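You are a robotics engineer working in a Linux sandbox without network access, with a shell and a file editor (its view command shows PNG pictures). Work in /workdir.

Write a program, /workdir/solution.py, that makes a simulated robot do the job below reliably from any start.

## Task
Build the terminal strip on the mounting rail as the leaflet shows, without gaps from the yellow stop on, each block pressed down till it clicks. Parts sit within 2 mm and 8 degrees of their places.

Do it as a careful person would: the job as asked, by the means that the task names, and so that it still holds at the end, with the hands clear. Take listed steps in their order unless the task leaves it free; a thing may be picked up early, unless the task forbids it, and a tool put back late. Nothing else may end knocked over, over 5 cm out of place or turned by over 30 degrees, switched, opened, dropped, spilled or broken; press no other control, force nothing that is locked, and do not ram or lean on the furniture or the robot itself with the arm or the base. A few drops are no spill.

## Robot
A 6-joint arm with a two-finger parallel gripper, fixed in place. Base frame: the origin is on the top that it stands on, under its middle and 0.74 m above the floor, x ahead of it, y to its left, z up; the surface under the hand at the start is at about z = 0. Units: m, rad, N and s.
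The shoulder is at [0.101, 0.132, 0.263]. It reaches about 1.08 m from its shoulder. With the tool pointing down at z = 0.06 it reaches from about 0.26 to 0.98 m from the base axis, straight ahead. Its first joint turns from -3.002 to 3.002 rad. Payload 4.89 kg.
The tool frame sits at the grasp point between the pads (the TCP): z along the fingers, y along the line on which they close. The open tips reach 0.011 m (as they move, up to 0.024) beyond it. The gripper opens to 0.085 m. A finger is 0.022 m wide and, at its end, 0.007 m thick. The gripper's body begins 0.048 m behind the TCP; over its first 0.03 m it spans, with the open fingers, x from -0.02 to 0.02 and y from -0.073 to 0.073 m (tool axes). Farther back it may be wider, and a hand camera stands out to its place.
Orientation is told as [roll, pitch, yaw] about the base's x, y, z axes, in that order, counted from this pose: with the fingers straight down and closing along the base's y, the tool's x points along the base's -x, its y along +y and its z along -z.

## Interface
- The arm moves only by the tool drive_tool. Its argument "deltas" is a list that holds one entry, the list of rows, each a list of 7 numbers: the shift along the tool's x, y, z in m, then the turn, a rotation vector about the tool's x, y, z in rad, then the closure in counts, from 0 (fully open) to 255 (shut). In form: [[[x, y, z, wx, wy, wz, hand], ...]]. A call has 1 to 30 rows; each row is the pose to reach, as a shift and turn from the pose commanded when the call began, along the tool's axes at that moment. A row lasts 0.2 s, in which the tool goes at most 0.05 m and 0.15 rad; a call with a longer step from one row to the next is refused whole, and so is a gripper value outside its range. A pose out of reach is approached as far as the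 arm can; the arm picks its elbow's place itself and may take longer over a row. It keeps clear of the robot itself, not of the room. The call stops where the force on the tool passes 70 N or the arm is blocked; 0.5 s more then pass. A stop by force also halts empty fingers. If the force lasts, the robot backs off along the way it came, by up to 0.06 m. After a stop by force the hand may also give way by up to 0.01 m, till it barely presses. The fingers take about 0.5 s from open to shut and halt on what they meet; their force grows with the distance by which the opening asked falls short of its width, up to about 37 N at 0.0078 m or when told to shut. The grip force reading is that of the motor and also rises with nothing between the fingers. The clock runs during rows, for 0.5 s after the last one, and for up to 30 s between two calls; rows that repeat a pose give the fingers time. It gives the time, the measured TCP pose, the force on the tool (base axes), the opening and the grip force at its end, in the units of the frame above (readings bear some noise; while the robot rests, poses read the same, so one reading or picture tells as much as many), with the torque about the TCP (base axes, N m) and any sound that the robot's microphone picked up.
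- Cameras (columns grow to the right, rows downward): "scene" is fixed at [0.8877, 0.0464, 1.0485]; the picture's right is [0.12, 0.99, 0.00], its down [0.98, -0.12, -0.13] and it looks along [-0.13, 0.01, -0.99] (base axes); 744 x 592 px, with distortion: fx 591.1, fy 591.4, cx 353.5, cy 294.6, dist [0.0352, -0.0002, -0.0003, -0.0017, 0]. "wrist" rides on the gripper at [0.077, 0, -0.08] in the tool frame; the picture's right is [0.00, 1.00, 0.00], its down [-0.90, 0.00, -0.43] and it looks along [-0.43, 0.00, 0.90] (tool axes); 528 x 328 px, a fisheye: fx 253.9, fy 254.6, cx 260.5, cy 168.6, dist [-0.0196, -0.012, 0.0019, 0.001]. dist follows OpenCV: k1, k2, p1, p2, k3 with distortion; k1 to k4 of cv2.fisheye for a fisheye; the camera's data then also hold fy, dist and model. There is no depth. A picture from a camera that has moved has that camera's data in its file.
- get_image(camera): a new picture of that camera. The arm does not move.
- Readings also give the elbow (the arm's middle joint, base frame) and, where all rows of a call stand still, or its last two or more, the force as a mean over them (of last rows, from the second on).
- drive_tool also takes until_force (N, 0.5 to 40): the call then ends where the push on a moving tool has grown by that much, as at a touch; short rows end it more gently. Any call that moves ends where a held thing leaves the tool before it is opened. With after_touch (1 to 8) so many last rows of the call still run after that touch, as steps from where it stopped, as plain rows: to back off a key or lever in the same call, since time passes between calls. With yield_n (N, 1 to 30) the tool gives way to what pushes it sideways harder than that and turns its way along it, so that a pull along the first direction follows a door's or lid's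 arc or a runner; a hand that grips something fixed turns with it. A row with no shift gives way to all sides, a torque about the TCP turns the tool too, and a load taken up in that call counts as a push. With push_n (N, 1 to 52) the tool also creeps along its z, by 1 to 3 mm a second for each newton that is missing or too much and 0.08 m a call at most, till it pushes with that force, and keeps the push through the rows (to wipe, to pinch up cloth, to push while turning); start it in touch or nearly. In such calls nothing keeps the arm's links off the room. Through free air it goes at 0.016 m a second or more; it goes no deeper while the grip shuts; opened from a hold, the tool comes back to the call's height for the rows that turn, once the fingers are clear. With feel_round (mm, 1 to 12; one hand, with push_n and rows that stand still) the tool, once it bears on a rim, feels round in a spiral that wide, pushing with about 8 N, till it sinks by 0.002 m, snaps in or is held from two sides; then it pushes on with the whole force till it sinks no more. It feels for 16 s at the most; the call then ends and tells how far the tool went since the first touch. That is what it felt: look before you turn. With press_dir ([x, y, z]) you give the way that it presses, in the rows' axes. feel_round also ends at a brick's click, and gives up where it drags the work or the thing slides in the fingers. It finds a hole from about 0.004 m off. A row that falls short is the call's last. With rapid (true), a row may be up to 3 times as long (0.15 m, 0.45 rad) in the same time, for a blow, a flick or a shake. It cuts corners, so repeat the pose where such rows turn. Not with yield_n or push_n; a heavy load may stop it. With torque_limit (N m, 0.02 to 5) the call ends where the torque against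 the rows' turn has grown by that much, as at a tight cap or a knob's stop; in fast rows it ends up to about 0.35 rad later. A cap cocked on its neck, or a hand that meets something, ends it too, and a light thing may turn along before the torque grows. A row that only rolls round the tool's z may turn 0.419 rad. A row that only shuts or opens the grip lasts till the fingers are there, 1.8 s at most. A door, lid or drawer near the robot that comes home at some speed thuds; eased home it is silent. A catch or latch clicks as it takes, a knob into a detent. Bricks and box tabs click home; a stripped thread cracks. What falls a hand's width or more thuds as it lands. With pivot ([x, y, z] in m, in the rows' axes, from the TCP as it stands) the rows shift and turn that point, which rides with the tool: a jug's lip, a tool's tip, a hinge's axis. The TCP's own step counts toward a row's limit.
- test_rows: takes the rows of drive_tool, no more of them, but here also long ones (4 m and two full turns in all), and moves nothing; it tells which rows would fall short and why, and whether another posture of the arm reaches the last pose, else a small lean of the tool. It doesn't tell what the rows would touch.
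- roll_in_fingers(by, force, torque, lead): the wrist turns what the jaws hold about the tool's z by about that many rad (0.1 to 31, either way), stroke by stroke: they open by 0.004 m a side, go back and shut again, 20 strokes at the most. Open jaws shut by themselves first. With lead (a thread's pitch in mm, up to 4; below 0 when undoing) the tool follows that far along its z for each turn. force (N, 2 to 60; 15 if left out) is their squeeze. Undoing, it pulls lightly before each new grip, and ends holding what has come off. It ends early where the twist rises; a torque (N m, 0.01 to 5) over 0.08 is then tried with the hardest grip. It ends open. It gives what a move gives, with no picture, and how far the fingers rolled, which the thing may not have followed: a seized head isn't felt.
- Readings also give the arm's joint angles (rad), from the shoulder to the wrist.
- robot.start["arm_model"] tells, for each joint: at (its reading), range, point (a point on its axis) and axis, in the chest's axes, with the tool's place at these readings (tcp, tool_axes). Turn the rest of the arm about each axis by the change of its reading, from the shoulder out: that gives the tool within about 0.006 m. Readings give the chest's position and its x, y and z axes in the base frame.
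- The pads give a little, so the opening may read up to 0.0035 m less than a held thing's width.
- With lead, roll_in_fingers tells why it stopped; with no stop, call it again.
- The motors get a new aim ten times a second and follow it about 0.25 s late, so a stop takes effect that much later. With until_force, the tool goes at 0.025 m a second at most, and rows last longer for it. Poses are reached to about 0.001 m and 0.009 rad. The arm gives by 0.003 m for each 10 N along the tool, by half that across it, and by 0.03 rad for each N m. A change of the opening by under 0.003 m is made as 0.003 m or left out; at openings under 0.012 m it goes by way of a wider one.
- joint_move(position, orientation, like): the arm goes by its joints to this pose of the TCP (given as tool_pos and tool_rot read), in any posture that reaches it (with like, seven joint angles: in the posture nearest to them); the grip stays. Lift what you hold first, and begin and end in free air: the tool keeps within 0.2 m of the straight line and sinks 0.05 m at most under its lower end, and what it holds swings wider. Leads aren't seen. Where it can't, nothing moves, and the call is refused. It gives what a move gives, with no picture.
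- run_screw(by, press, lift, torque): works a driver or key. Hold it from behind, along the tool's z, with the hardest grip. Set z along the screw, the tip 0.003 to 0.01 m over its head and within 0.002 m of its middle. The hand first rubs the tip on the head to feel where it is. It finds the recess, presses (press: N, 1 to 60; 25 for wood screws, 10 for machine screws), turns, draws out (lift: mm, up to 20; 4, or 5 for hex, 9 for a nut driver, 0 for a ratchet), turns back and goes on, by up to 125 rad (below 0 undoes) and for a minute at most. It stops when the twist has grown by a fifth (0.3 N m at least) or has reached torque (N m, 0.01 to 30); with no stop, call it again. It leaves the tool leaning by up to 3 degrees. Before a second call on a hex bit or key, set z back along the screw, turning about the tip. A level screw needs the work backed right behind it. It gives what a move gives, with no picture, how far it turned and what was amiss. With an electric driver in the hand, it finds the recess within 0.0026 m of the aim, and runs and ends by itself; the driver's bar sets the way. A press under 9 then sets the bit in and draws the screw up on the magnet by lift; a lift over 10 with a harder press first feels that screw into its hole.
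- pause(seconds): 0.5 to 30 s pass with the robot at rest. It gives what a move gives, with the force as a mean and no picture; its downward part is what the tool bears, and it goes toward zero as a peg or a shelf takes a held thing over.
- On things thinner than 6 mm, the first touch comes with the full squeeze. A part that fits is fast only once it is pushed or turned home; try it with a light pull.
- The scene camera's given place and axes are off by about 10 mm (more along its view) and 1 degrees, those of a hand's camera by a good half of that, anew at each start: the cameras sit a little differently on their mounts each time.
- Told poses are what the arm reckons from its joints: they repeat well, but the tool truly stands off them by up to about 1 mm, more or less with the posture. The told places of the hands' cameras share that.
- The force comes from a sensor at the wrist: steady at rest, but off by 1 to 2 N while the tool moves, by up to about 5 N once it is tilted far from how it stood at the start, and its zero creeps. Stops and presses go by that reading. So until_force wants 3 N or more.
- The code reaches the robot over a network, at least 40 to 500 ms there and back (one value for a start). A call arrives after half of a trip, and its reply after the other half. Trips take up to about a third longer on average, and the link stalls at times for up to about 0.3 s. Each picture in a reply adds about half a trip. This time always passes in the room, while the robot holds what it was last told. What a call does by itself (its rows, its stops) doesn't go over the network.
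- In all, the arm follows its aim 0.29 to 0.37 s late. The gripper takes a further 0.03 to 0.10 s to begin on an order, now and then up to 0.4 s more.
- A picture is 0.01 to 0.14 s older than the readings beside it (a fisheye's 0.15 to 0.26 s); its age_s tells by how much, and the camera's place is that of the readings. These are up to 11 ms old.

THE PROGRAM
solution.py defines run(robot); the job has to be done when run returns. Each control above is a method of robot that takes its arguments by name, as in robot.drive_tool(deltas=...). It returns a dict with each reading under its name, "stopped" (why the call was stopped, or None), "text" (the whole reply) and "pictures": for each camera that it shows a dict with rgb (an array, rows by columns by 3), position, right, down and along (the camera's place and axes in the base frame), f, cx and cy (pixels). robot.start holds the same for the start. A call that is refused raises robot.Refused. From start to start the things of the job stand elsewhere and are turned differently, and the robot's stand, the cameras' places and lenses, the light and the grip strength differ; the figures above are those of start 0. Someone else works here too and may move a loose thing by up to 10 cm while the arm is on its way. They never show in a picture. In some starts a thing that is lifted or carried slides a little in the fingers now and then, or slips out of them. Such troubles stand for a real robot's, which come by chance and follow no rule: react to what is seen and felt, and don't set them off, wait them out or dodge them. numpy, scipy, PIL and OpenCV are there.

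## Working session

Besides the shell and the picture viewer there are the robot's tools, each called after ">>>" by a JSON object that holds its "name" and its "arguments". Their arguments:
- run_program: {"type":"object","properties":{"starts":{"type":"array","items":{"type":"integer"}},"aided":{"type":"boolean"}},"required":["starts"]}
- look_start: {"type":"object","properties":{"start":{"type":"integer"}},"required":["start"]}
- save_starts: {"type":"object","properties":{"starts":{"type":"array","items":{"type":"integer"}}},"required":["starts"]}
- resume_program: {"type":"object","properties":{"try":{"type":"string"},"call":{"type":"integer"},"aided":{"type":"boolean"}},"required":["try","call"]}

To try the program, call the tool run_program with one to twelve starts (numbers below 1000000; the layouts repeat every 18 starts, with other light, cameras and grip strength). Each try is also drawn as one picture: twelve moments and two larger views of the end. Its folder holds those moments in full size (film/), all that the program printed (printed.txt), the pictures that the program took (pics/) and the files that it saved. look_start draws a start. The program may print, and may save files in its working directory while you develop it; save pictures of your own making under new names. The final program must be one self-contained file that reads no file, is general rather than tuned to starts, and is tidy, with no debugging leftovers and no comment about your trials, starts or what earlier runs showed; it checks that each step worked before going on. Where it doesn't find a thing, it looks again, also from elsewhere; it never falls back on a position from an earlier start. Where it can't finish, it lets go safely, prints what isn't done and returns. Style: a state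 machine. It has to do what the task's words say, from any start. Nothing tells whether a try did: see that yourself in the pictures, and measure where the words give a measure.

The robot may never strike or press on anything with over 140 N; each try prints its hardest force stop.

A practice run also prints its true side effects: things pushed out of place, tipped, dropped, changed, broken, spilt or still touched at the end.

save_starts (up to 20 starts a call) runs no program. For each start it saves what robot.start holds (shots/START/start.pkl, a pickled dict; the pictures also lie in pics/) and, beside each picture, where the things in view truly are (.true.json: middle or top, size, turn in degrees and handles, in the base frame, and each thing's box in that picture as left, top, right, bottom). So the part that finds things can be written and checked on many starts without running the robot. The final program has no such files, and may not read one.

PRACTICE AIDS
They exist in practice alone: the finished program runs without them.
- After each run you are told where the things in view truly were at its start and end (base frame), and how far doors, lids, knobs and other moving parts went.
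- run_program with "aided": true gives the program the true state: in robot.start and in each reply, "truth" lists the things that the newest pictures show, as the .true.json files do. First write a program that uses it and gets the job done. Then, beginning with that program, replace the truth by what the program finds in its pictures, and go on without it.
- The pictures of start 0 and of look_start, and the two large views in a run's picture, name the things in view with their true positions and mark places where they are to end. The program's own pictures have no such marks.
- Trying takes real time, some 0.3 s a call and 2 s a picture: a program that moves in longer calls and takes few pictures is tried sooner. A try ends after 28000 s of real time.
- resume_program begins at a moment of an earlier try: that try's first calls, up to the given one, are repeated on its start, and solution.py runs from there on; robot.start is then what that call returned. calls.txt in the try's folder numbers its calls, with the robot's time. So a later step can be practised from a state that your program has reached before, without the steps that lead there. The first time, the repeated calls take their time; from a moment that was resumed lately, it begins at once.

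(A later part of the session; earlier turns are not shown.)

```bash
cd /workdir; ls; wc -l src/*.py dev/*.py; cat build.sh; ls runs | tail -20
```

```text
__pycache__
base0.py
base1.py
build.sh
cam0.py
dev
mont.py
pics
runs
shots
solution.py
src
start0
t1.py
v
    10 src/00_head.py
   233 src/10_geom.py
   186 src/20_shapes.py
   235 src/30_view.py
   127 src/35_fit.py
   234 src/37_parts.py
   175 src/40_arm.py
    72 src/45_route.py
   137 src/50_grips.py
   223 src/60_cell.py
   372 src/70_job.py
    62 dev/L.py
   191 dev/geom_old.py
    19 dev/m_board.py
    10 dev/m_board2.py
    28 dev/m_small.py
    49 dev/m_tray.py
    74 dev/meas.py
    43 dev/r_dev.py
    26 dev/r_drop.py
    17 dev/r_jump.py
    11 dev/r_leaf.py
    26 dev/r_survey.py
    12 dev/t.py
    24 dev/t_col.py
    17 dev/t_col2.py
    19 dev/t_conv.py
    11 dev/t_ev.py
    12 dev/t_fix.py
    17 dev/t_held.py
    12 dev/t_hint.py
    12 dev/t_part.py
    16 dev/t_plan.py
  2712 total
#!/bin/bash
# usage: build.sh [extra files...]
cd /workdir; cat src/*.py "$@" > solution.py; python -m py_compile solution.py && wc -l solution.py
014_start13
015_start0
016_start2
017_start2
018_start2
018_start3
018_start4
018_start5
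019_start0
019_start1
019_start12
019_start13
019_start16
019_start17
019_start23
019_start9
020_start1
020_start12
020_start6
020_start7
```

```bash
cd /workdir; cat src/00_head.py src/10_geom.py src/20_shapes.py
```

```text
import contextlib
import functools
import itertools
import math
from collections import Counter, namedtuple

import cv2
import numpy as np
from scipy.spatial.transform import Rotation

# ---------------------------------------------------------------- geometry

MM = 1e-3
UP = np.array([0.0, 0.0, 1.0])
TOOL_DOWN = np.diag([-1.0, 1.0, -1.0])
SIDE_LIGHT = np.array([0.6, 0.57, 0.5])     # on upright faces, compared with level ones


def pose(rot=None, at=(0.0, 0.0, 0.0)):
    T = np.eye(4)
    if rot is not None:
        T[:3, :3] = rot
    T[:3, 3] = at
    return T


def shift(x=0.0, y=0.0, z=0.0):
    return pose(None, (x, y, z))


def turn(x=0.0, y=0.0, z=0.0):
    """The pose that turns by this rotation vector."""
    return pose(cv2.Rodrigues(np.array([x, y, z], float))[0])


def inv(T):
    return pose(T[:3, :3].T, -T[:3, :3].T @ T[:3, 3])


def carry(T, points):
    return np.asarray(points, float) @ T[:3, :3].T + T[:3, 3]


def rotvec(rot):
    return Rotation.from_matrix(rot[:3, :3]).as_rotvec()


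def unit(v):
    return v / (np.linalg.norm(v, axis=-1, keepdims=True) + 1e-12)


def heading(T):
    return math.atan2(T[1, 0], T[0, 0])


def wrap(angle):
    return (angle + math.pi) % (2 * math.pi) - math.pi


def moved(T, by):
    """T shifted in the base frame."""
    return pose(T[:3, :3], T[:3, 3] + by)


def nudged(T, twist):
    """T shifted and turned about its own origin, both along the base's axes."""
    return pose(turn(*twist[3:])[:3, :3] @ T[:3, :3], T[:3, 3] + twist[:3])


def between(A, B, share):
    rot = A[:3, :3] @ turn(*(share * rotvec(inv(A) @ B)))[:3, :3]
    return pose(rot, A[:3, 3] + share * (B[:3, 3] - A[:3, 3]))


def apart(A, B):
    """Distance and angle between two poses."""
    return np.linalg.norm(A[:3, 3] - B[:3, 3]), np.linalg.norm(rotvec(inv(A) @ B))


# A convex solid; frame holds the axes along which a box fits it best.
Piece = namedtuple("Piece", "corners planes edges paint frame")
Boxes = namedtuple("Boxes", "centres axes halves")


def prism(axis, low, high, outline, paint):
    """A convex outline (mm, over the other two axes) drawn out along an axis."""
    n = len(outline)
    others = [a for a in range(3) if a != axis]
    corners = np.zeros((2 * n, 3))
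    corners[:, others] = np.tile(outline, (2, 1))
    corners[:, axis] = [low] * n + [high] * n
    corners *= MM
    along = np.eye(3)[axis]
    middle = corners.mean(0)
    planes = []
    faces = [(-along, 0), (along, n)]
    faces += [(unit(np.cross(corners[(i + 1) % n] - corners[i], along)), i) for i in range(n)]
    for normal, i in faces:
        normal = normal if normal @ (corners[i] - middle) > 0 else -normal
        planes.append([*normal, normal @ corners[i]])
    edges = [e for i in range(n) for e in ((i, (i + 1) % n), (n + i, n + (i + 1) % n), (i, n + i))]
    return Piece(corners, np.array(planes), edges, paint, np.eye(3))


def box(xs, ys, zs, paint):
    """A box in mm; a single number stands for plus and minus that much."""
    (x0, x1), (y0, y1), (z0, z1) = (sorted(s) if np.ndim(s) else (-s, s) for s in (xs, ys, zs))
    return prism(2, z0, z1, [(x0, y0), (x1, y0), (x1, y1), (x0, y1)], paint)


def slab(half_x, side, paint):
    """A plate across x whose outline is this (y, z) side and its mirror image."""
    return prism(0, -half_x, half_x, side + [(-y, z) for y, z in side[::-1]], paint)


def disc(x, y, z, radius, paint):
    ring = [(x + radius * math.cos(a), y + radius * math.sin(a)) for a in np.arange(8) * math.pi / 4]
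    return prism(2, z - 0.5, z + 0.1, ring, paint)


class Shape:
    """A rigid thing made of convex pieces, with points spread along their edges."""

    SIDES = 10

    def __init__(self, pieces, spacing=1.5 * MM):
        self.pieces = pieces
        self.planes = np.zeros((len(pieces), self.SIDES, 4))
        self.planes[..., 3] = 1.0
        for row, piece in zip(self.planes, pieces):
            row[:len(piece.planes)] = piece.planes
        self.colours = np.array([PAINTS[p.paint] for p in pieces], float)
        self.lows = np.array([p.corners.min(0) for p in pieces])
        self.highs = np.array([p.corners.max(0) for p in pieces])
        self.low, self.high = self.lows.min(0), self.highs.max(0)
        self.middle = (self.low + self.high) / 2
        self.radius = np.linalg.norm(self.high - self.middle)
        self.corners = np.vstack([p.corners for p in pieces])
        spans = [(p.frame, p.corners @ p.frame) for p in pieces]
        self.boxes = Boxes(np.array([frame @ (c.min(0) + c.max(0)) / 2 for frame, c in spans]),
                           np.array([frame.T for frame, _ in spans]),
                           np.array([np.ptp(c, axis=0) / 2 for _, c in spans]))
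        ends = [(p.corners[i], p.corners[j]) for p in pieces for i, j in p.edges]
        counts = [int(np.linalg.norm(b - a) / spacing) for a, b in ends]
        self.points = np.vstack([a + np.outer((np.arange(n) + 1) / (n + 1), b - a)
                                 for (a, b), n in zip(ends, counts)])
        self.tangents = np.repeat([unit(b - a) for a, b in ends], counts, 0)
        self.edge_of = np.repeat(np.arange(len(ends)), counts)

    def inside(self, points):
        """Whether each point lies in each piece."""
        return (np.einsum("pfk,nk->npf", self.planes[..., :3], points) <= self.planes[..., 3] + 1e-9).all(2)

    def cast(self, eye, rays):
        """Distance, piece and face at which each ray first meets the shape."""
        far = np.full(len(rays), np.inf)
        piece = np.zeros(len(rays), int)
        face = np.zeros(len(rays), int)
        to_middles = (self.lows + self.highs) / 2 - eye
        radii = np.linalg.norm(self.highs - self.lows, axis=1) / 2
        near = (rays @ to_middles.T) ** 2 > (to_middles ** 2).sum(1) - radii ** 2
        for k in np.flatnonzero(near.any(0)):
            rows = np.flatnonzero(near[:, k])
            planes = self.pieces[k].planes
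            slope = rays[rows] @ planes[:, :3].T
            slope[np.abs(slope) < 1e-12] = 1e-12
            t = (planes[:, 3] - planes[:, :3] @ eye) / slope
            entries = np.where(slope < 0, t, -np.inf)
            entry = entries.max(1)
            hit = (entry < np.where(slope > 0, t, np.inf).min(1)) & (entry > 0) & (entry < far[rows] - 1e-7)
            rows = rows[hit]
            far[rows], piece[rows], face[rows] = entry[hit], k, entries[hit].argmax(1)
        return far, piece, face


class Thing:
    def __init__(self, kind, shape, T):
        self.kind, self.shape, self.T = kind, shape, T

    @property
    def middle(self):
        return carry(self.T, self.shape.middle)


Hits = namedtuple("Hits", "far thing piece normal colour")


def cast(things, eye, rays):
    """What each ray from the eye meets first; thing -1 is the table."""
    n = len(rays)
    far = np.where(rays[:, 2] < -1e-6, (eye[2] + 0.003) / np.maximum(-rays[:, 2], 1e-6), 10.0)
    hits = Hits(far, np.full(n, -1), np.zeros(n, int), np.tile(UP, (n, 1)),
                np.tile(np.array(PAINTS["table"], float), (n, 1)))
    for k, thing in enumerate(things):
        to = thing.middle - eye
        rows = np.flatnonzero((rays @ to) ** 2 > to @ to - thing.shape.radius ** 2)
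        if len(rows):
            rot = thing.T[:3, :3]
            t, piece, face = thing.shape.cast((eye - thing.T[:3, 3]) @ rot, rays[rows] @ rot)
            first = t < far[rows]
            rows, piece = rows[first], piece[first]
            far[rows], hits.thing[rows], hits.piece[rows] = t[first], k, piece
            hits.normal[rows] = thing.shape.planes[piece, face[first], :3] @ rot.T
            hits.colour[rows] = thing.shape.colours[piece]
    return hits


def shaded(hits):
    """The colours to expect at these hits under light from above."""
    return hits.colour * (SIDE_LIGHT + (1 - SIDE_LIGHT) * hits.normal[:, 2:])



def boxes_of(things, margin=0.0):
    parts = [(carry(t.T, t.shape.boxes.centres), t.shape.boxes.axes @ t.T[:3, :3].T, t.shape.boxes.halves + margin)
             for t in things]
    return joined(parts)


def joined(groups):
    return Boxes(*(np.concatenate(column) for column in zip(*groups)))


def gaps_between(a, b, shifts, enough=0.02):
    """The least distance between two sets of boxes (below 0 where they overlap) for each shift of the first."""
    reach_a, reach_b = (np.einsum("nij,ni->nj", np.abs(s.axes), s.halves) for s in (a, b))
    offsets = b.centres[None] - a.centres[:, None]
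    astray = np.abs(offsets - (shifts.max(0) + shifts.min(0)) / 2) - np.ptp(shifts, axis=0) / 2
    i, j = np.nonzero((astray - reach_a[:, None] - reach_b[None]).max(2) < enough)
    if len(i) == 0:
        return np.full(len(shifts), enough)
    crossed = np.cross(a.axes[i][:, :, None], b.axes[j][:, None]).reshape(-1, 9, 3)
    lines = np.concatenate([a.axes[i], b.axes[j], unit(crossed)], 1)
    spread = sum((np.abs(lines @ s.axes[k].transpose(0, 2, 1)) * s.halves[k][:, None]).sum(2)
                 for s, k in ((a, i), (b, j)))
    spread[:, 6:][np.linalg.norm(crossed, axis=2) < 1e-6] = np.inf
    gaps = np.abs(lines @ offsets[i, j][..., None] - lines @ shifts.T) - spread[..., None]
    return np.minimum(enough, gaps.max(1).min(0))


def gap_between(a, b, enough=0.02):
    return gaps_between(a, b, np.zeros((1, 3)), enough)[0]

# ------------------------------------------------- the things of the job (mm)

PAINTS = {
    "table": (200, 184, 152), "tray": (214, 203, 178), "board": (90, 122, 100),
    "riser": (55, 95, 72), "steel": (215, 212, 203), "slot": (45, 55, 45),
    "label": (215, 210, 201), "yellow": (235, 205, 40), "grey": (150, 148, 145),
    "red": (215, 56, 47), "blue": (50, 95, 180), "green": (70, 160, 55),
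    "black": (50, 48, 48), "orange": (240, 120, 42), "white": (231, 227, 217),
    "hole": (30, 28, 28), "pin": (205, 198, 180), "hand": (35, 33, 28),
    "paper": (215, 205, 182), "ink": (50, 65, 45), "print": (150, 150, 125),
}
PLATE_TOP = 8.0         # top of the board and of the trays
STOP_FACE = -63.5       # where the strip begins, along the board
FOOT_HEIGHT = 21.8      # height of a clicked block's feet
PLUG_DEPTH = 13.1       # how far a jumper or marker goes into its slot
PITCH_PLAY = 0.2        # a block takes this much more rail than its thickness


def board_pieces():
    pieces = [box(115, 42, (0, PLATE_TOP), "board"), box(95, 13.5, (PLATE_TOP, 20), "riser"),
              box(95, 13.5, (20, 21.4), "steel"), box((-79.4, STOP_FACE), 19.5, (25.5, 43.5), "yellow"),
              box((-93.2, -23.1), (-39.1, -28.9), (7, 8.2), "label")]
    for s in (1, -1):
        pieces += [box(95, (s * 12, s * 13.5), (21.4, 26), "steel"),
                   box(95, (s * 12, s * 17.5), (26, 27.5), "steel")]
    for x in range(-50, 76, 25):
        pieces.append(box((x - 7.5, min(x + 7.5, 78)), 3, (21, 21.5), "slot"))
    return pieces


def feet(half_x, half_y, paint):
    return [box(half_x, (s * 17.8, s * half_y), (0, 6), paint) for s in (1, -1)]


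def terminal_pieces(paint):
    tag = "yellow" if paint == "green" else "white"
    pieces = [box(5.9, 28, (6, 33.5), paint), box(5.9, 14.2, (33.5, 49), paint),
              box(2.6, 4, (48, 49.05), "hole")] + feet(5.9, 24, paint)
    for s in (1, -1):
        pieces += [box(4.3, (s * 5.8, s * 12.2), (48, 49.1), tag), disc(0, s * 22.2, 33.5, 4.2, "hole")]
        if paint == "green":
            pieces += [box(6, (s * 4, s * 23), (11, 27.5), tag)]
    return pieces


def end_stop_pieces():
    return [slab(4.9, [(25, 6), (25, 20), (20, 28)], "black"),
            box(4.9, 14, (28, 44), "black")] + feet(4.9, 24, "black")


def partition_pieces():
    return [box(1.9, 28, (6, 36), "orange"),
            slab(1.9, [(17, 36), (17, 53), (13, 58)], "orange")] + feet(1.9, 24, "orange")


def jumper_pieces():
    pins = [box((s * 4.4, s * 7.8), 2.8, (0, 13.7), "pin") for s in (1, -1)]
    return [box(10.9, 3.9, (13.7, 28), "red")] + pins


def marker_pieces(paint):
    return [box(4.5, 19, (13.2, 29), paint), slab(2, [(3.4, 0), (5.3, 1.8), (5.3, 13.2)], paint)]


# A grip site: the part's axis along which the jaws close, the width there, and
# the two faces' extent (low and high, over the other two axes). The first is the handiest.
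Site = namedtuple("Site", "axis width low high")
Kind = namedtuple("Kind", "shape paint sites stands", defaults=[True])


def terminal_kind(paint):
    return Kind(Shape(terminal_pieces(paint)), paint,
                [Site(1, 28.4, (-5.9, 33.5), (5.9, 49)), Site(1, 56, (-5.9, 6), (5.9, 33.5)),
                 Site(0, 11.8, (-14.2, 6), (14.2, 49))])


def marker_kind(paint):
    return Kind(Shape(marker_pieces(paint), MM), paint,
                [Site(0, 9, (-19, 13.2), (19, 29)), Site(1, 38, (-4.5, 13.2), (4.5, 29)),
                 Site(2, 29, (-2, -3.4), (2, 3.4))])


KINDS = {
    "grey terminal": terminal_kind("grey"),
    "red terminal": terminal_kind("red"),
    "blue terminal": terminal_kind("blue"),
    "earth terminal": terminal_kind("green"),
    "end stop": Kind(Shape(end_stop_pieces()), "black",
                     [Site(1, 28, (-4.9, 28), (4.9, 44)), Site(1, 50, (-4.9, 6), (4.9, 20)),
                      Site(0, 9.8, (-14, 6), (14, 44))]),
    "partition plate": Kind(Shape(partition_pieces()), "orange",
                            [Site(1, 34, (-1.9, 36), (1.9, 53)), Site(1, 56, (-1.9, 6), (1.9, 36)),
                             Site(0, 3.8, (-15, 6), (15, 58))], stands=False),
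    "jumper": Kind(Shape(jumper_pieces(), MM), "red",
                   [Site(1, 7.8, (-10.9, 13.7), (10.9, 28)), Site(0, 21.8, (-3.9, 13.7), (3.9, 28)),
                    Site(2, 28, (-7.8, -2.8), (7.8, 2.8))]),
    "white marker": marker_kind("white"),
    "yellow marker": marker_kind("yellow"),
}

# The blocks' slots in the two trays: x, y and what the slot is made for.
TRAY_SLOTS = {
    "first tray": [(-66, 48, "end stop"), (-22, 48, "earth terminal"), (22, 48, "grey terminal"),
                   (66, 48, "blue terminal"), (-22, -48, "grey terminal"), (22, -48, "red terminal")],
    "second tray": [(-66, 48, "red terminal"), (-22, 48, "grey terminal"), (22, 48, "blue terminal"),
                    (66, 48, "earth terminal"), (-22, -48, "partition plate"), (22, -48, "end stop")],
}


def thickness(kind):
    return round(2 * KINDS[kind].shape.high[0] / MM)


def tray_pieces(name):
    pieces = [box(91.5, 87.5, (0, PLATE_TOP), "tray")]
    for x, y, kind in TRAY_SLOTS[name]:
        half = thickness(kind) / 2
        pieces += [box((x + s * (half + 0.4), x + s * (half + 3.3)), (y - 22, y + 22), (PLATE_TOP, 19.4), "tray")
                   for s in (1, -1)]
    side = 66 if name == "first tray" else -66
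    for x, outer, inner in ((side, (5.2, 8.4), (2.4, 5.6)), (-side, (11.1, 6.5), (8.3, 3.6))):
        for (dx, dy), zs, paint in ((outer, (PLATE_TOP, 24.3), "tray"), (inner, (24, 24.4), "hole")):
            pieces.append(box((x - dx, x + dx), (-48 - dy, -48 + dy), zs, paint))
    return pieces


def leaflet_pieces():
    """The leaning sheet on its foot; the origin is the middle of its lower edge."""
    lean = turn(math.radians(60))[:3, :3]

    def picture(outline, paint):
        flat = prism(2, 0, 0.5, outline, paint)
        planes = np.c_[flat.planes[:, :3] @ lean.T, flat.planes[:, 3]]
        return Piece(flat.corners @ lean.T, planes, flat.edges, paint, lean)

    pieces = [prism(0, -211, 211, [(0, 0), (152, 263), (152, 0)], "paper")._replace(frame=lean),
              picture([(-199, 226), (-182, 245), (-106, 226), (-116, 207)], "ink"),
              picture([(-91, 41), (-71, 69), (0, 76), (45, 40), (31, 11)], "ink"),
              picture([(62, 20), (62, 70), (200, 70), (200, 20)], "ink"),
              picture([(-199, 279), (-199, 297), (28, 297), (28, 279)], "print")]
    for u, v in ((-41, 200), (57, 200), (157, 210), (-155, 115), (-53, 115), (42, 115), (145, 115), (-152, 28)):
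        pieces.append(picture([(u - 42, v - 5), (u - 30, v + 17), (u + 42, v), (u + 32, v - 18)], "print"))
    return pieces


FIXTURES = {
    "board": Shape(board_pieces(), 2.5 * MM),
    "first tray": Shape(tray_pieces("first tray"), 2.5 * MM),
    "second tray": Shape(tray_pieces("second tray"), 2.5 * MM),
    "leaflet": Shape(leaflet_pieces(), 20 * MM),
}

# The leaflet's steps 2 to 7, from the yellow stop on.
STRIP = ["end stop", "grey terminal", "grey terminal", "grey terminal", "earth terminal",
         "partition plate", "red terminal", "red terminal", "blue terminal", "blue terminal",
         "earth terminal", "end stop"]
# Its steps 8 and 9: a plug, and the blocks of the strip that take it.
PLUGS = [("jumper", (6, 7)), ("jumper", (8, 9)), ("white marker", (0,)), ("yellow marker", (11,))]

Seat = namedtuple("Seat", "kind T hosts")


def leaflet_seats():
    """Every part's place in the board's frame, in the order of the leaflet."""
    seats, x = [], STOP_FACE
    for kind in STRIP:
        pitch = thickness(kind) + PITCH_PLAY
        seats.append(Seat(kind, shift((x + pitch / 2) * MM, 0, FOOT_HEIGHT * MM), ()))
        x += pitch
    for kind, hosts in PLUGS:
        host_top = FOOT_HEIGHT * MM + KINDS[STRIP[hosts[0]]].shape.high[2]
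        x = np.mean([seats[h].T[0, 3] for h in hosts])
        seats.append(Seat(kind, shift(x, 0, host_top - PLUG_DEPTH * MM), hosts))
    return seats


SEATS = leaflet_seats()


def stocked(name, T):
    """A fixture at this pose, with the blocks that its slots are made for."""
    blocks = [Thing(kind, KINDS[kind].shape, T @ shift(x * MM, y * MM, PLATE_TOP * MM))
              for x, y, kind in TRAY_SLOTS.get(name, [])]
    return [Thing(name, FIXTURES[name], T)] + blocks
```

```bash
cd /workdir; cat src/70_job.py
```

```text
# ---------------------------------------------------------- the state machine

GUARD = 7.0             # N; a push that ends an approach
HARDEST_PUSH = 32.0     # N, for clicking a block in
SIDE_GAP = 4 * MM       # a block comes down this far from its neighbour
UNSEEN_SLIDE = 8 * MM   # a part may have slid this far in the fingers since it was last looked at
MOST_SETBACKS = 20      # with no part added to the strip in between
MOST_TRIES = 3          # to fit a part with one and the same grip


class Job:
    """Each state is a method that does one step, checks it, and returns the next state."""

    def __init__(self, robot):
        self.cell = Cell(robot)
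        self.arm = self.cell.arm
        self.plan = None
        self.lost_at = None     # where a missing part was last known to be
        self.searched = False   # since the last setback
        self.searches = 0
        self.setbacks = 0
        self.tries = 0

    def run(self):
        state = self.sight
        while state:
            print("STATE", state.__name__)
            try:
                state = state()
            except Setback as setback:
                print(f"Setback: {setback}")
                self.setbacks += 1
                self.searched = False
                state = self.recover if self.setbacks <= MOST_SETBACKS else self.give_up

    @property
    def seat(self):
        """The number of the first seat that is still empty."""
        return min(set(range(len(SEATS))) - set(self.cell.built), default=None)

    def seated(self, index):
        """The part as it is to sit in this seat."""
        kind = SEATS[index].kind
        return Thing(kind, KINDS[kind].shape, self.cell.fixtures["board"].T @ SEATS[index].T)

    def at_hand(self):
        """The known loose parts that fit the next seat."""
        return [t for t in self.cell.loose if t.kind == SEATS[self.seat].kind]

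    # Finding things

    def sight(self):
        """Finds the board, the trays and the leaflet roughly."""
        cell = self.cell
        for swing in (0.0, 0.9, -1.8):
            cell.park(swing)
            cell.overview = cell.look("scene")
            cell.sight_fixtures(cell.overview)
            if len(cell.fixtures) == len(FIXTURES):
                return self.measure
        for bearing in (0.0, 0.5, 1.0, -0.5, -1.0):
            cell.sight_fixtures(cell.survey(bearing))
            if len(cell.fixtures) == len(FIXTURES):
                return self.measure
        raise Setback("cannot find the " + ", ".join(sorted(set(FIXTURES) - set(cell.fixtures))))

    def measure(self):
        """Measures the board and the trays from close by, then looks for the small parts."""
        cell = self.cell
        if "board" not in cell.measured:
            cell.measure_board()
            cell.measured.add("board")
        for name in TRAY_SLOTS:
            if name not in cell.measured:
                cell.measure_tray(name)
                cell.measured.add(name)
        cell.align_scene_camera(cell.overview)
        cell.measured.add("leaflet")
        cell.follow_hints(cell.overview, 5)
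        return self.choose

    def search(self):
        """Looks for missing parts: where one was lost, then with the scene camera, then all over the table."""
        cell = self.cell
        cell.dismissed.clear()
        if self.lost_at is not None:
            point, self.lost_at = self.lost_at, None
            view = cell.look_at(point, 0.25)
            if self.plug_shows(self.seat, view):
                return self.note_seated
            cell.follow_hints(view, 2)
        if cell.missing():
            cell.park((0.0, 0.7, -0.7)[self.searches % 3])
            self.searches += 1
            cell.overview = cell.look("scene")
            cell.follow_hints(cell.overview, 4)
        for point in cell.sweep_points():
            if not self.at_hand():
                with contextlib.suppress(Unreachable):
                    cell.follow_hints(cell.look_at(point, 0.32, 2.4 * self.searches), 1)
        if not self.at_hand():
            raise Setback(f"cannot find the {SEATS[self.seat].kind}")
        self.searched = True
        return self.choose

    def lose(self, part, why):
        """Forgets where the part is, and returns the setback."""
        if part is self.cell.held:
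            self.cell.held, self.lost_at = None, carry(self.arm.pose, part.middle) * (1, 1, 0) + 0.03 * UP
        else:
            self.cell.loose.remove(part)
            self.lost_at = part.middle
        return Setback(why)

    # Deciding what to move

    def plan_for(self, part, ignored=None):
        """The plan that brings the part to the next seat, or else to where it can be taken well; or None."""
        others = [t for t in self.cell.things(without=part) if t is not ignored]
        direct = None
        if part in self.at_hand() and all(t is part for t in self.in_the_way()):
            direct = plan_move(part, seat_targets(self.seated(self.seat).T), others)
        if direct and (direct.cost < AWKWARD or not KINDS[part.kind].stands):
            return direct
        aside = plan_setting_down(part, self.cell.free_spots(), others)
        return aside._replace(cost=aside.cost + AWKWARD) if aside else direct

    def in_the_way(self):
        """Loose parts that lie where the strip is still to grow."""
        to_come = boxes_of([self.seated(k) for k in range(len(SEATS)) if k not in self.cell.built])
        return [t for t in self.cell.loose if gap_between(boxes_of([t]), to_come) < 0.015]

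    def blockers(self, part):
        """The loose neighbours, of which any one keeps the hand from this part."""
        near = [t for t in self.cell.loose if t is not part and np.linalg.norm(t.middle - part.middle) < 0.09]
        return [t for t in near if self.plan_for(part, ignored=t)]

    def choose(self):
        if len(self.cell.measured) < len(FIXTURES):
            return self.sight
        if self.seat is None:
            return self.check_strip
        if not self.at_hand() or (self.cell.missing() and not self.searched):
            return self.search
        parts = self.in_the_way() or self.at_hand()
        plans = list(filter(None, map(self.plan_for, parts))) \
            or list(filter(None, map(self.plan_for, self.blockers(parts[0]))))
        if not plans:
            raise self.lose(parts[0], f"there is no way to take the {parts[0].kind}")
        self.plan = min(plans, key=lambda plan: plan.cost)
        return self.pick if self.plan.thing is self.cell.just_seen else self.inspect

    def inspect(self):
        """A last look at the part from close by, since it may have been moved."""
        cell, part = self.cell, self.plan.thing
        tool = part.T @ inv(self.plan.hold)
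        view = cell.look_at(part.middle, 0.17, heading(tool @ pose(TOOL_DOWN)))
        seen = relocate_part(part, view, cell.things(without=part))
        print("inspect", part.kind, (seen.thing.middle - part.middle) / MM, apart(seen.thing.T, part.T)[1], seen[1:])
        if not convincing(seen) or np.linalg.norm(seen.thing.middle - part.middle) > 4 * MM:
            raise self.lose(part, f"the {part.kind} is not where it was")
        part.T = seen.thing.T
        self.plan = self.plan_for(part) or self.plan
        return self.pick

    # Moving it

    def holds(self):
        return -4 < self.arm.width - self.plan.width < 2.5 and self.arm.width > 1

    def check_grip(self):
        if not self.holds():
            raise self.lose(self.cell.held, f"the {self.cell.held.kind} is not between the jaws")

    def pick(self):
        cell, arm, plan = self.cell, self.arm, self.plan
        part, load = plan.thing, Thing(plan.thing.kind, plan.thing.shape, plan.hold)
        tool = part.T @ inv(plan.hold)
        print("plan", part.kind, plan.width, inv(plan.hold)[:3, 3] / MM, lean_of(tool[:3, :3]), lean_of((plan.target @ inv(plan.hold))[:3, :3]), plan.cost, plan.target[:3, 3], plan.target[2, 2])
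        cell.travel([raised(tool, plan.opening)], plan.opening)
        if not arm.line(tool, step=0.005, rest=1, until_force=GUARD):
            raise self.lose(part, f"the hand met something on its way down to the {part.kind}")
        x, _, z = (inv(arm.pose) @ part.T)[:3, 3]
        arm.grip(0)
        print("gripped", arm.width, arm.force - arm.idle_force)
        cell.loose.remove(part)
        cell.held, self.tries = Thing(part.kind, part.shape, pose(plan.hold[:3, :3], (x, plan.hold[1, 3], z))), 0
        self.check_grip()
        lifted = arm.line(moved(tool, 0.02 * UP), step=0.007) and arm.line(raised(tool, plan.width, load))
        self.check_grip()
        if not lifted:
            raise Setback(f"the {part.kind} does not come free")
        return self.carry

    def bound_for_seat(self):
        return apart(self.plan.target, self.seated(self.seat).T)[0] < MM

    def tool_at_target(self):
        return self.plan.target @ inv(self.cell.held.T)

    def carry(self):
        """Brings the part over its place, and looks how far it has slid in the fingers."""
        cell, arm, held = self.cell, self.arm, self.cell.held
        self.tries += 1
        cell.travel([raised(self.tool_at_target(), self.plan.width, held)])
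        self.check_grip()
        downs = [held.T[:3, :3] @ -T[2, :3] for T in (self.plan.thing.T, self.plan.target)]
        seen = locate_held(held, cell.look(), arm.pose, cell.things(), unit(sum(downs) * (1, 0, 1)))
        now = inv(arm.pose) @ seen.thing.T
        print("held", held.kind, (carry(now, held.shape.middle) - held.middle) / MM, seen[1:])
        if seen.support > 0.3 and apart(now, held.T)[0] > 2.5 * MM:
            held.T = now
        if not self.bound_for_seat():
            return self.set_down
        return self.plug_in if SEATS[self.seat].hosts else self.click_in

    def lower(self, T):
        arrived = self.arm.line(T, step=0.005, until_force=GUARD)
        self.check_grip()
        if not arrived:
            raise Setback(f"the {self.cell.held.kind} met something on its way down")

    def sink(self, tool):
        """Lowers the part till it touches; tells how far above this pose the tool is then."""
        self.arm.touch(moved(tool, -4 * MM * UP))
        self.check_grip()
        print("sunk", self.arm.force - self.arm.idle_force, (self.arm.pose[:3, 3] - tool[:3, 3]) / MM, self.arm.clicked)
        return self.arm.pose[2, 3] - tool[2, 3]

    def click_in(self):
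        """Lowers a block beside its neighbour, closes the gap, and presses till it clicks."""
        cell, arm, held = self.cell, self.arm, self.cell.held
        along = cell.fixtures["board"].T[:3, 0]
        tool = moved(self.tool_at_target(), (0.3, 1.2, -0.6)[(self.tries - 1) % 3] * MM * along)
        for height, gap in ((0.05, SIDE_GAP), (0.014, SIDE_GAP), (0.014, 0)):
            self.lower(moved(tool, height * UP + gap * along))
        touched = moved(tool, self.sink(tool) * UP)
        for depth in (4, 6.5, 9, 11.5, 14):
            if arm.clicked or arm.bearing() > HARDEST_PUSH or not arm.line(moved(touched, -depth * MM * UP), step=0.003):
                break
            print("push", depth, arm.force - arm.idle_force, (arm.pose[:3, 3] - tool[:3, 3]) / MM, arm.clicked)
        if not arm.clicked:
            raise Setback(f"the {held.kind} did not click")
        return self.release

    def plug_in(self):
        """Lowers a jumper or marker into its slot, feeling round for it if need be."""
        arm, tool = self.arm, self.tool_at_target()
        self.lower(moved(tool, PLUG_DEPTH * MM * UP + UNSEEN_SLIDE * UP))
        height = self.sink(tool)
        if height > UNSEEN_SLIDE:
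            arm.feel_round(2 + self.tries, GUARD)
            print("felt", arm.force - arm.idle_force, (arm.pose[:3, 3] - tool[:3, 3]) / MM)
            tool[:2, 3] = arm.pose[:2, 3]
            height = self.sink(tool)
        if height > UNSEEN_SLIDE:
            raise Setback(f"the {self.cell.held.kind} does not go into its slot")
        arm.line(moved(tool, (height - 3 * MM) * UP), step=0.002)
        print("pressed", arm.force - arm.idle_force, (arm.pose[:3, 3] - tool[:3, 3]) / MM)
        return self.release

    def set_down(self):
        tool = self.tool_at_target()
        self.arm.line(moved(tool, UNSEEN_SLIDE * UP), step=0.005, until_force=GUARD)
        self.sink(tool)
        return self.release

    def let_go(self):
        """Stops pressing, opens the jaws a little and draws back."""
        arm = self.arm
        if arm.bearing() > 3:
            arm.line(arm.pose, step=0.004)
        arm.grip(max(arm.width, self.plan.width) + RELEASE_PLAY)
        self.cell.held = None
        arm.line(moved(arm.aim, 0.02 * UP), step=0.007)
        arm.line(raised(arm.aim, arm.width), free=True)

    def release(self):
        held = self.cell.held
        self.let_go()
        if not self.bound_for_seat():
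            self.cell.loose.append(Thing(held.kind, held.shape, self.plan.target))
            self.setbacks += 1
            return self.choose if self.setbacks <= MOST_SETBACKS else self.give_up
        return self.check_plug if SEATS[self.seat].hosts else self.note_seated

    # Checking

    def plug_shows(self, index, view):
        """Whether this is the seat of a jumper or marker, and the view shows one in it."""
        if not SEATS[index].hosts:
            return False
        plug = self.seated(index)
        seen = relocate_part(plug, view, self.cell.things(without=self.cell.built.get(index)))
        far, angle = apart(seen.thing.T, plug.T)
        print("plug", index, (seen.thing.middle - plug.middle) / MM, angle, seen[1:])
        return convincing(seen) and far < 2 * MM and angle < math.radians(8)

    def plug_sits(self, index):
        """Looks at a jumper or marker from one side and, if in doubt, from others."""
        plug, yaw = self.seated(index), heading(self.cell.fixtures["board"].T)
        return any(self.plug_shows(index, self.cell.look_at(plug.middle, 0.19, yaw + facing * math.pi))
                   for facing in (0.25, -0.75, 0.75))

    def check_plug(self):
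        if not self.plug_sits(self.seat):
            self.lost_at = self.seated(self.seat).middle
            raise Setback(f"the {SEATS[self.seat].kind} is not in its slot")
        return self.note_seated

    def note_seated(self):
        self.cell.built[self.seat], self.setbacks = self.seated(self.seat), 0
        return self.choose

    def check_strip(self):
        """The blocks are locked, but the jumpers and markers could have been knocked out."""
        cell, board = self.cell, self.cell.fixtures["board"]
        view = cell.look_at(self.seated(len(STRIP)).middle, 0.21, heading(board.T) + 0.5 * math.pi)
        for index in range(len(STRIP), len(SEATS)):
            if not self.plug_shows(index, view) and not self.plug_sits(index):
                self.lost_at = cell.built.pop(index).middle
                raise Setback(f"the {SEATS[index].kind} has left its slot")
        return self.finish

    # Setbacks and ends

    def recover(self):
        """Gets the hand back into free air. A part that will not go in is put aside, to be taken anew."""
        cell, arm = self.cell, self.arm
        if cell.held:
            with contextlib.suppress(Setback):
                self.check_grip()
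        if not cell.held and arm.closure == 255:
            arm.grip(max(arm.width, self.plan.width) + RELEASE_PLAY)
        arm.line(raised(arm.aim, arm.width, cell.held, least=0), step=0.01, free=True)
        if not cell.held:
            return self.choose
        if self.tries >= MOST_TRIES:
            self.aim_aside()
        return self.carry

    def aim_aside(self):
        cell = self.cell
        target = resting_place(cell.held, self.plan.width, cell.free_spots(), cell.things())
        if target is not None:
            self.plan = self.plan._replace(target=target)

    def give_up(self):
        """Puts down what is in the hand, draws back, and tells what is left to do."""
        cell, arm = self.cell, self.arm
        with contextlib.suppress(Setback):
            arm.line(raised(arm.aim, arm.width, cell.held, least=0), step=0.01, free=True)
            if cell.held:
                self.aim_aside()
                cell.travel([raised(self.tool_at_target(), self.plan.width, cell.held)])
                self.set_down()
        with contextlib.suppress(Setback):
            if cell.held:
                arm.touch(moved(arm.aim, -0.1 * UP))
                self.let_go()
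            cell.park()
        left = [seat.kind for k, seat in enumerate(SEATS) if k not in cell.built]
        print("Not done. Still to be fitted: " + (", ".join(left) or "nothing, but the last check failed") + ".")

    def finish(self):
        with contextlib.suppress(Setback):
            self.cell.park()
        print("The terminal strip is built.")


def run(robot):
    Job(robot).run()
```

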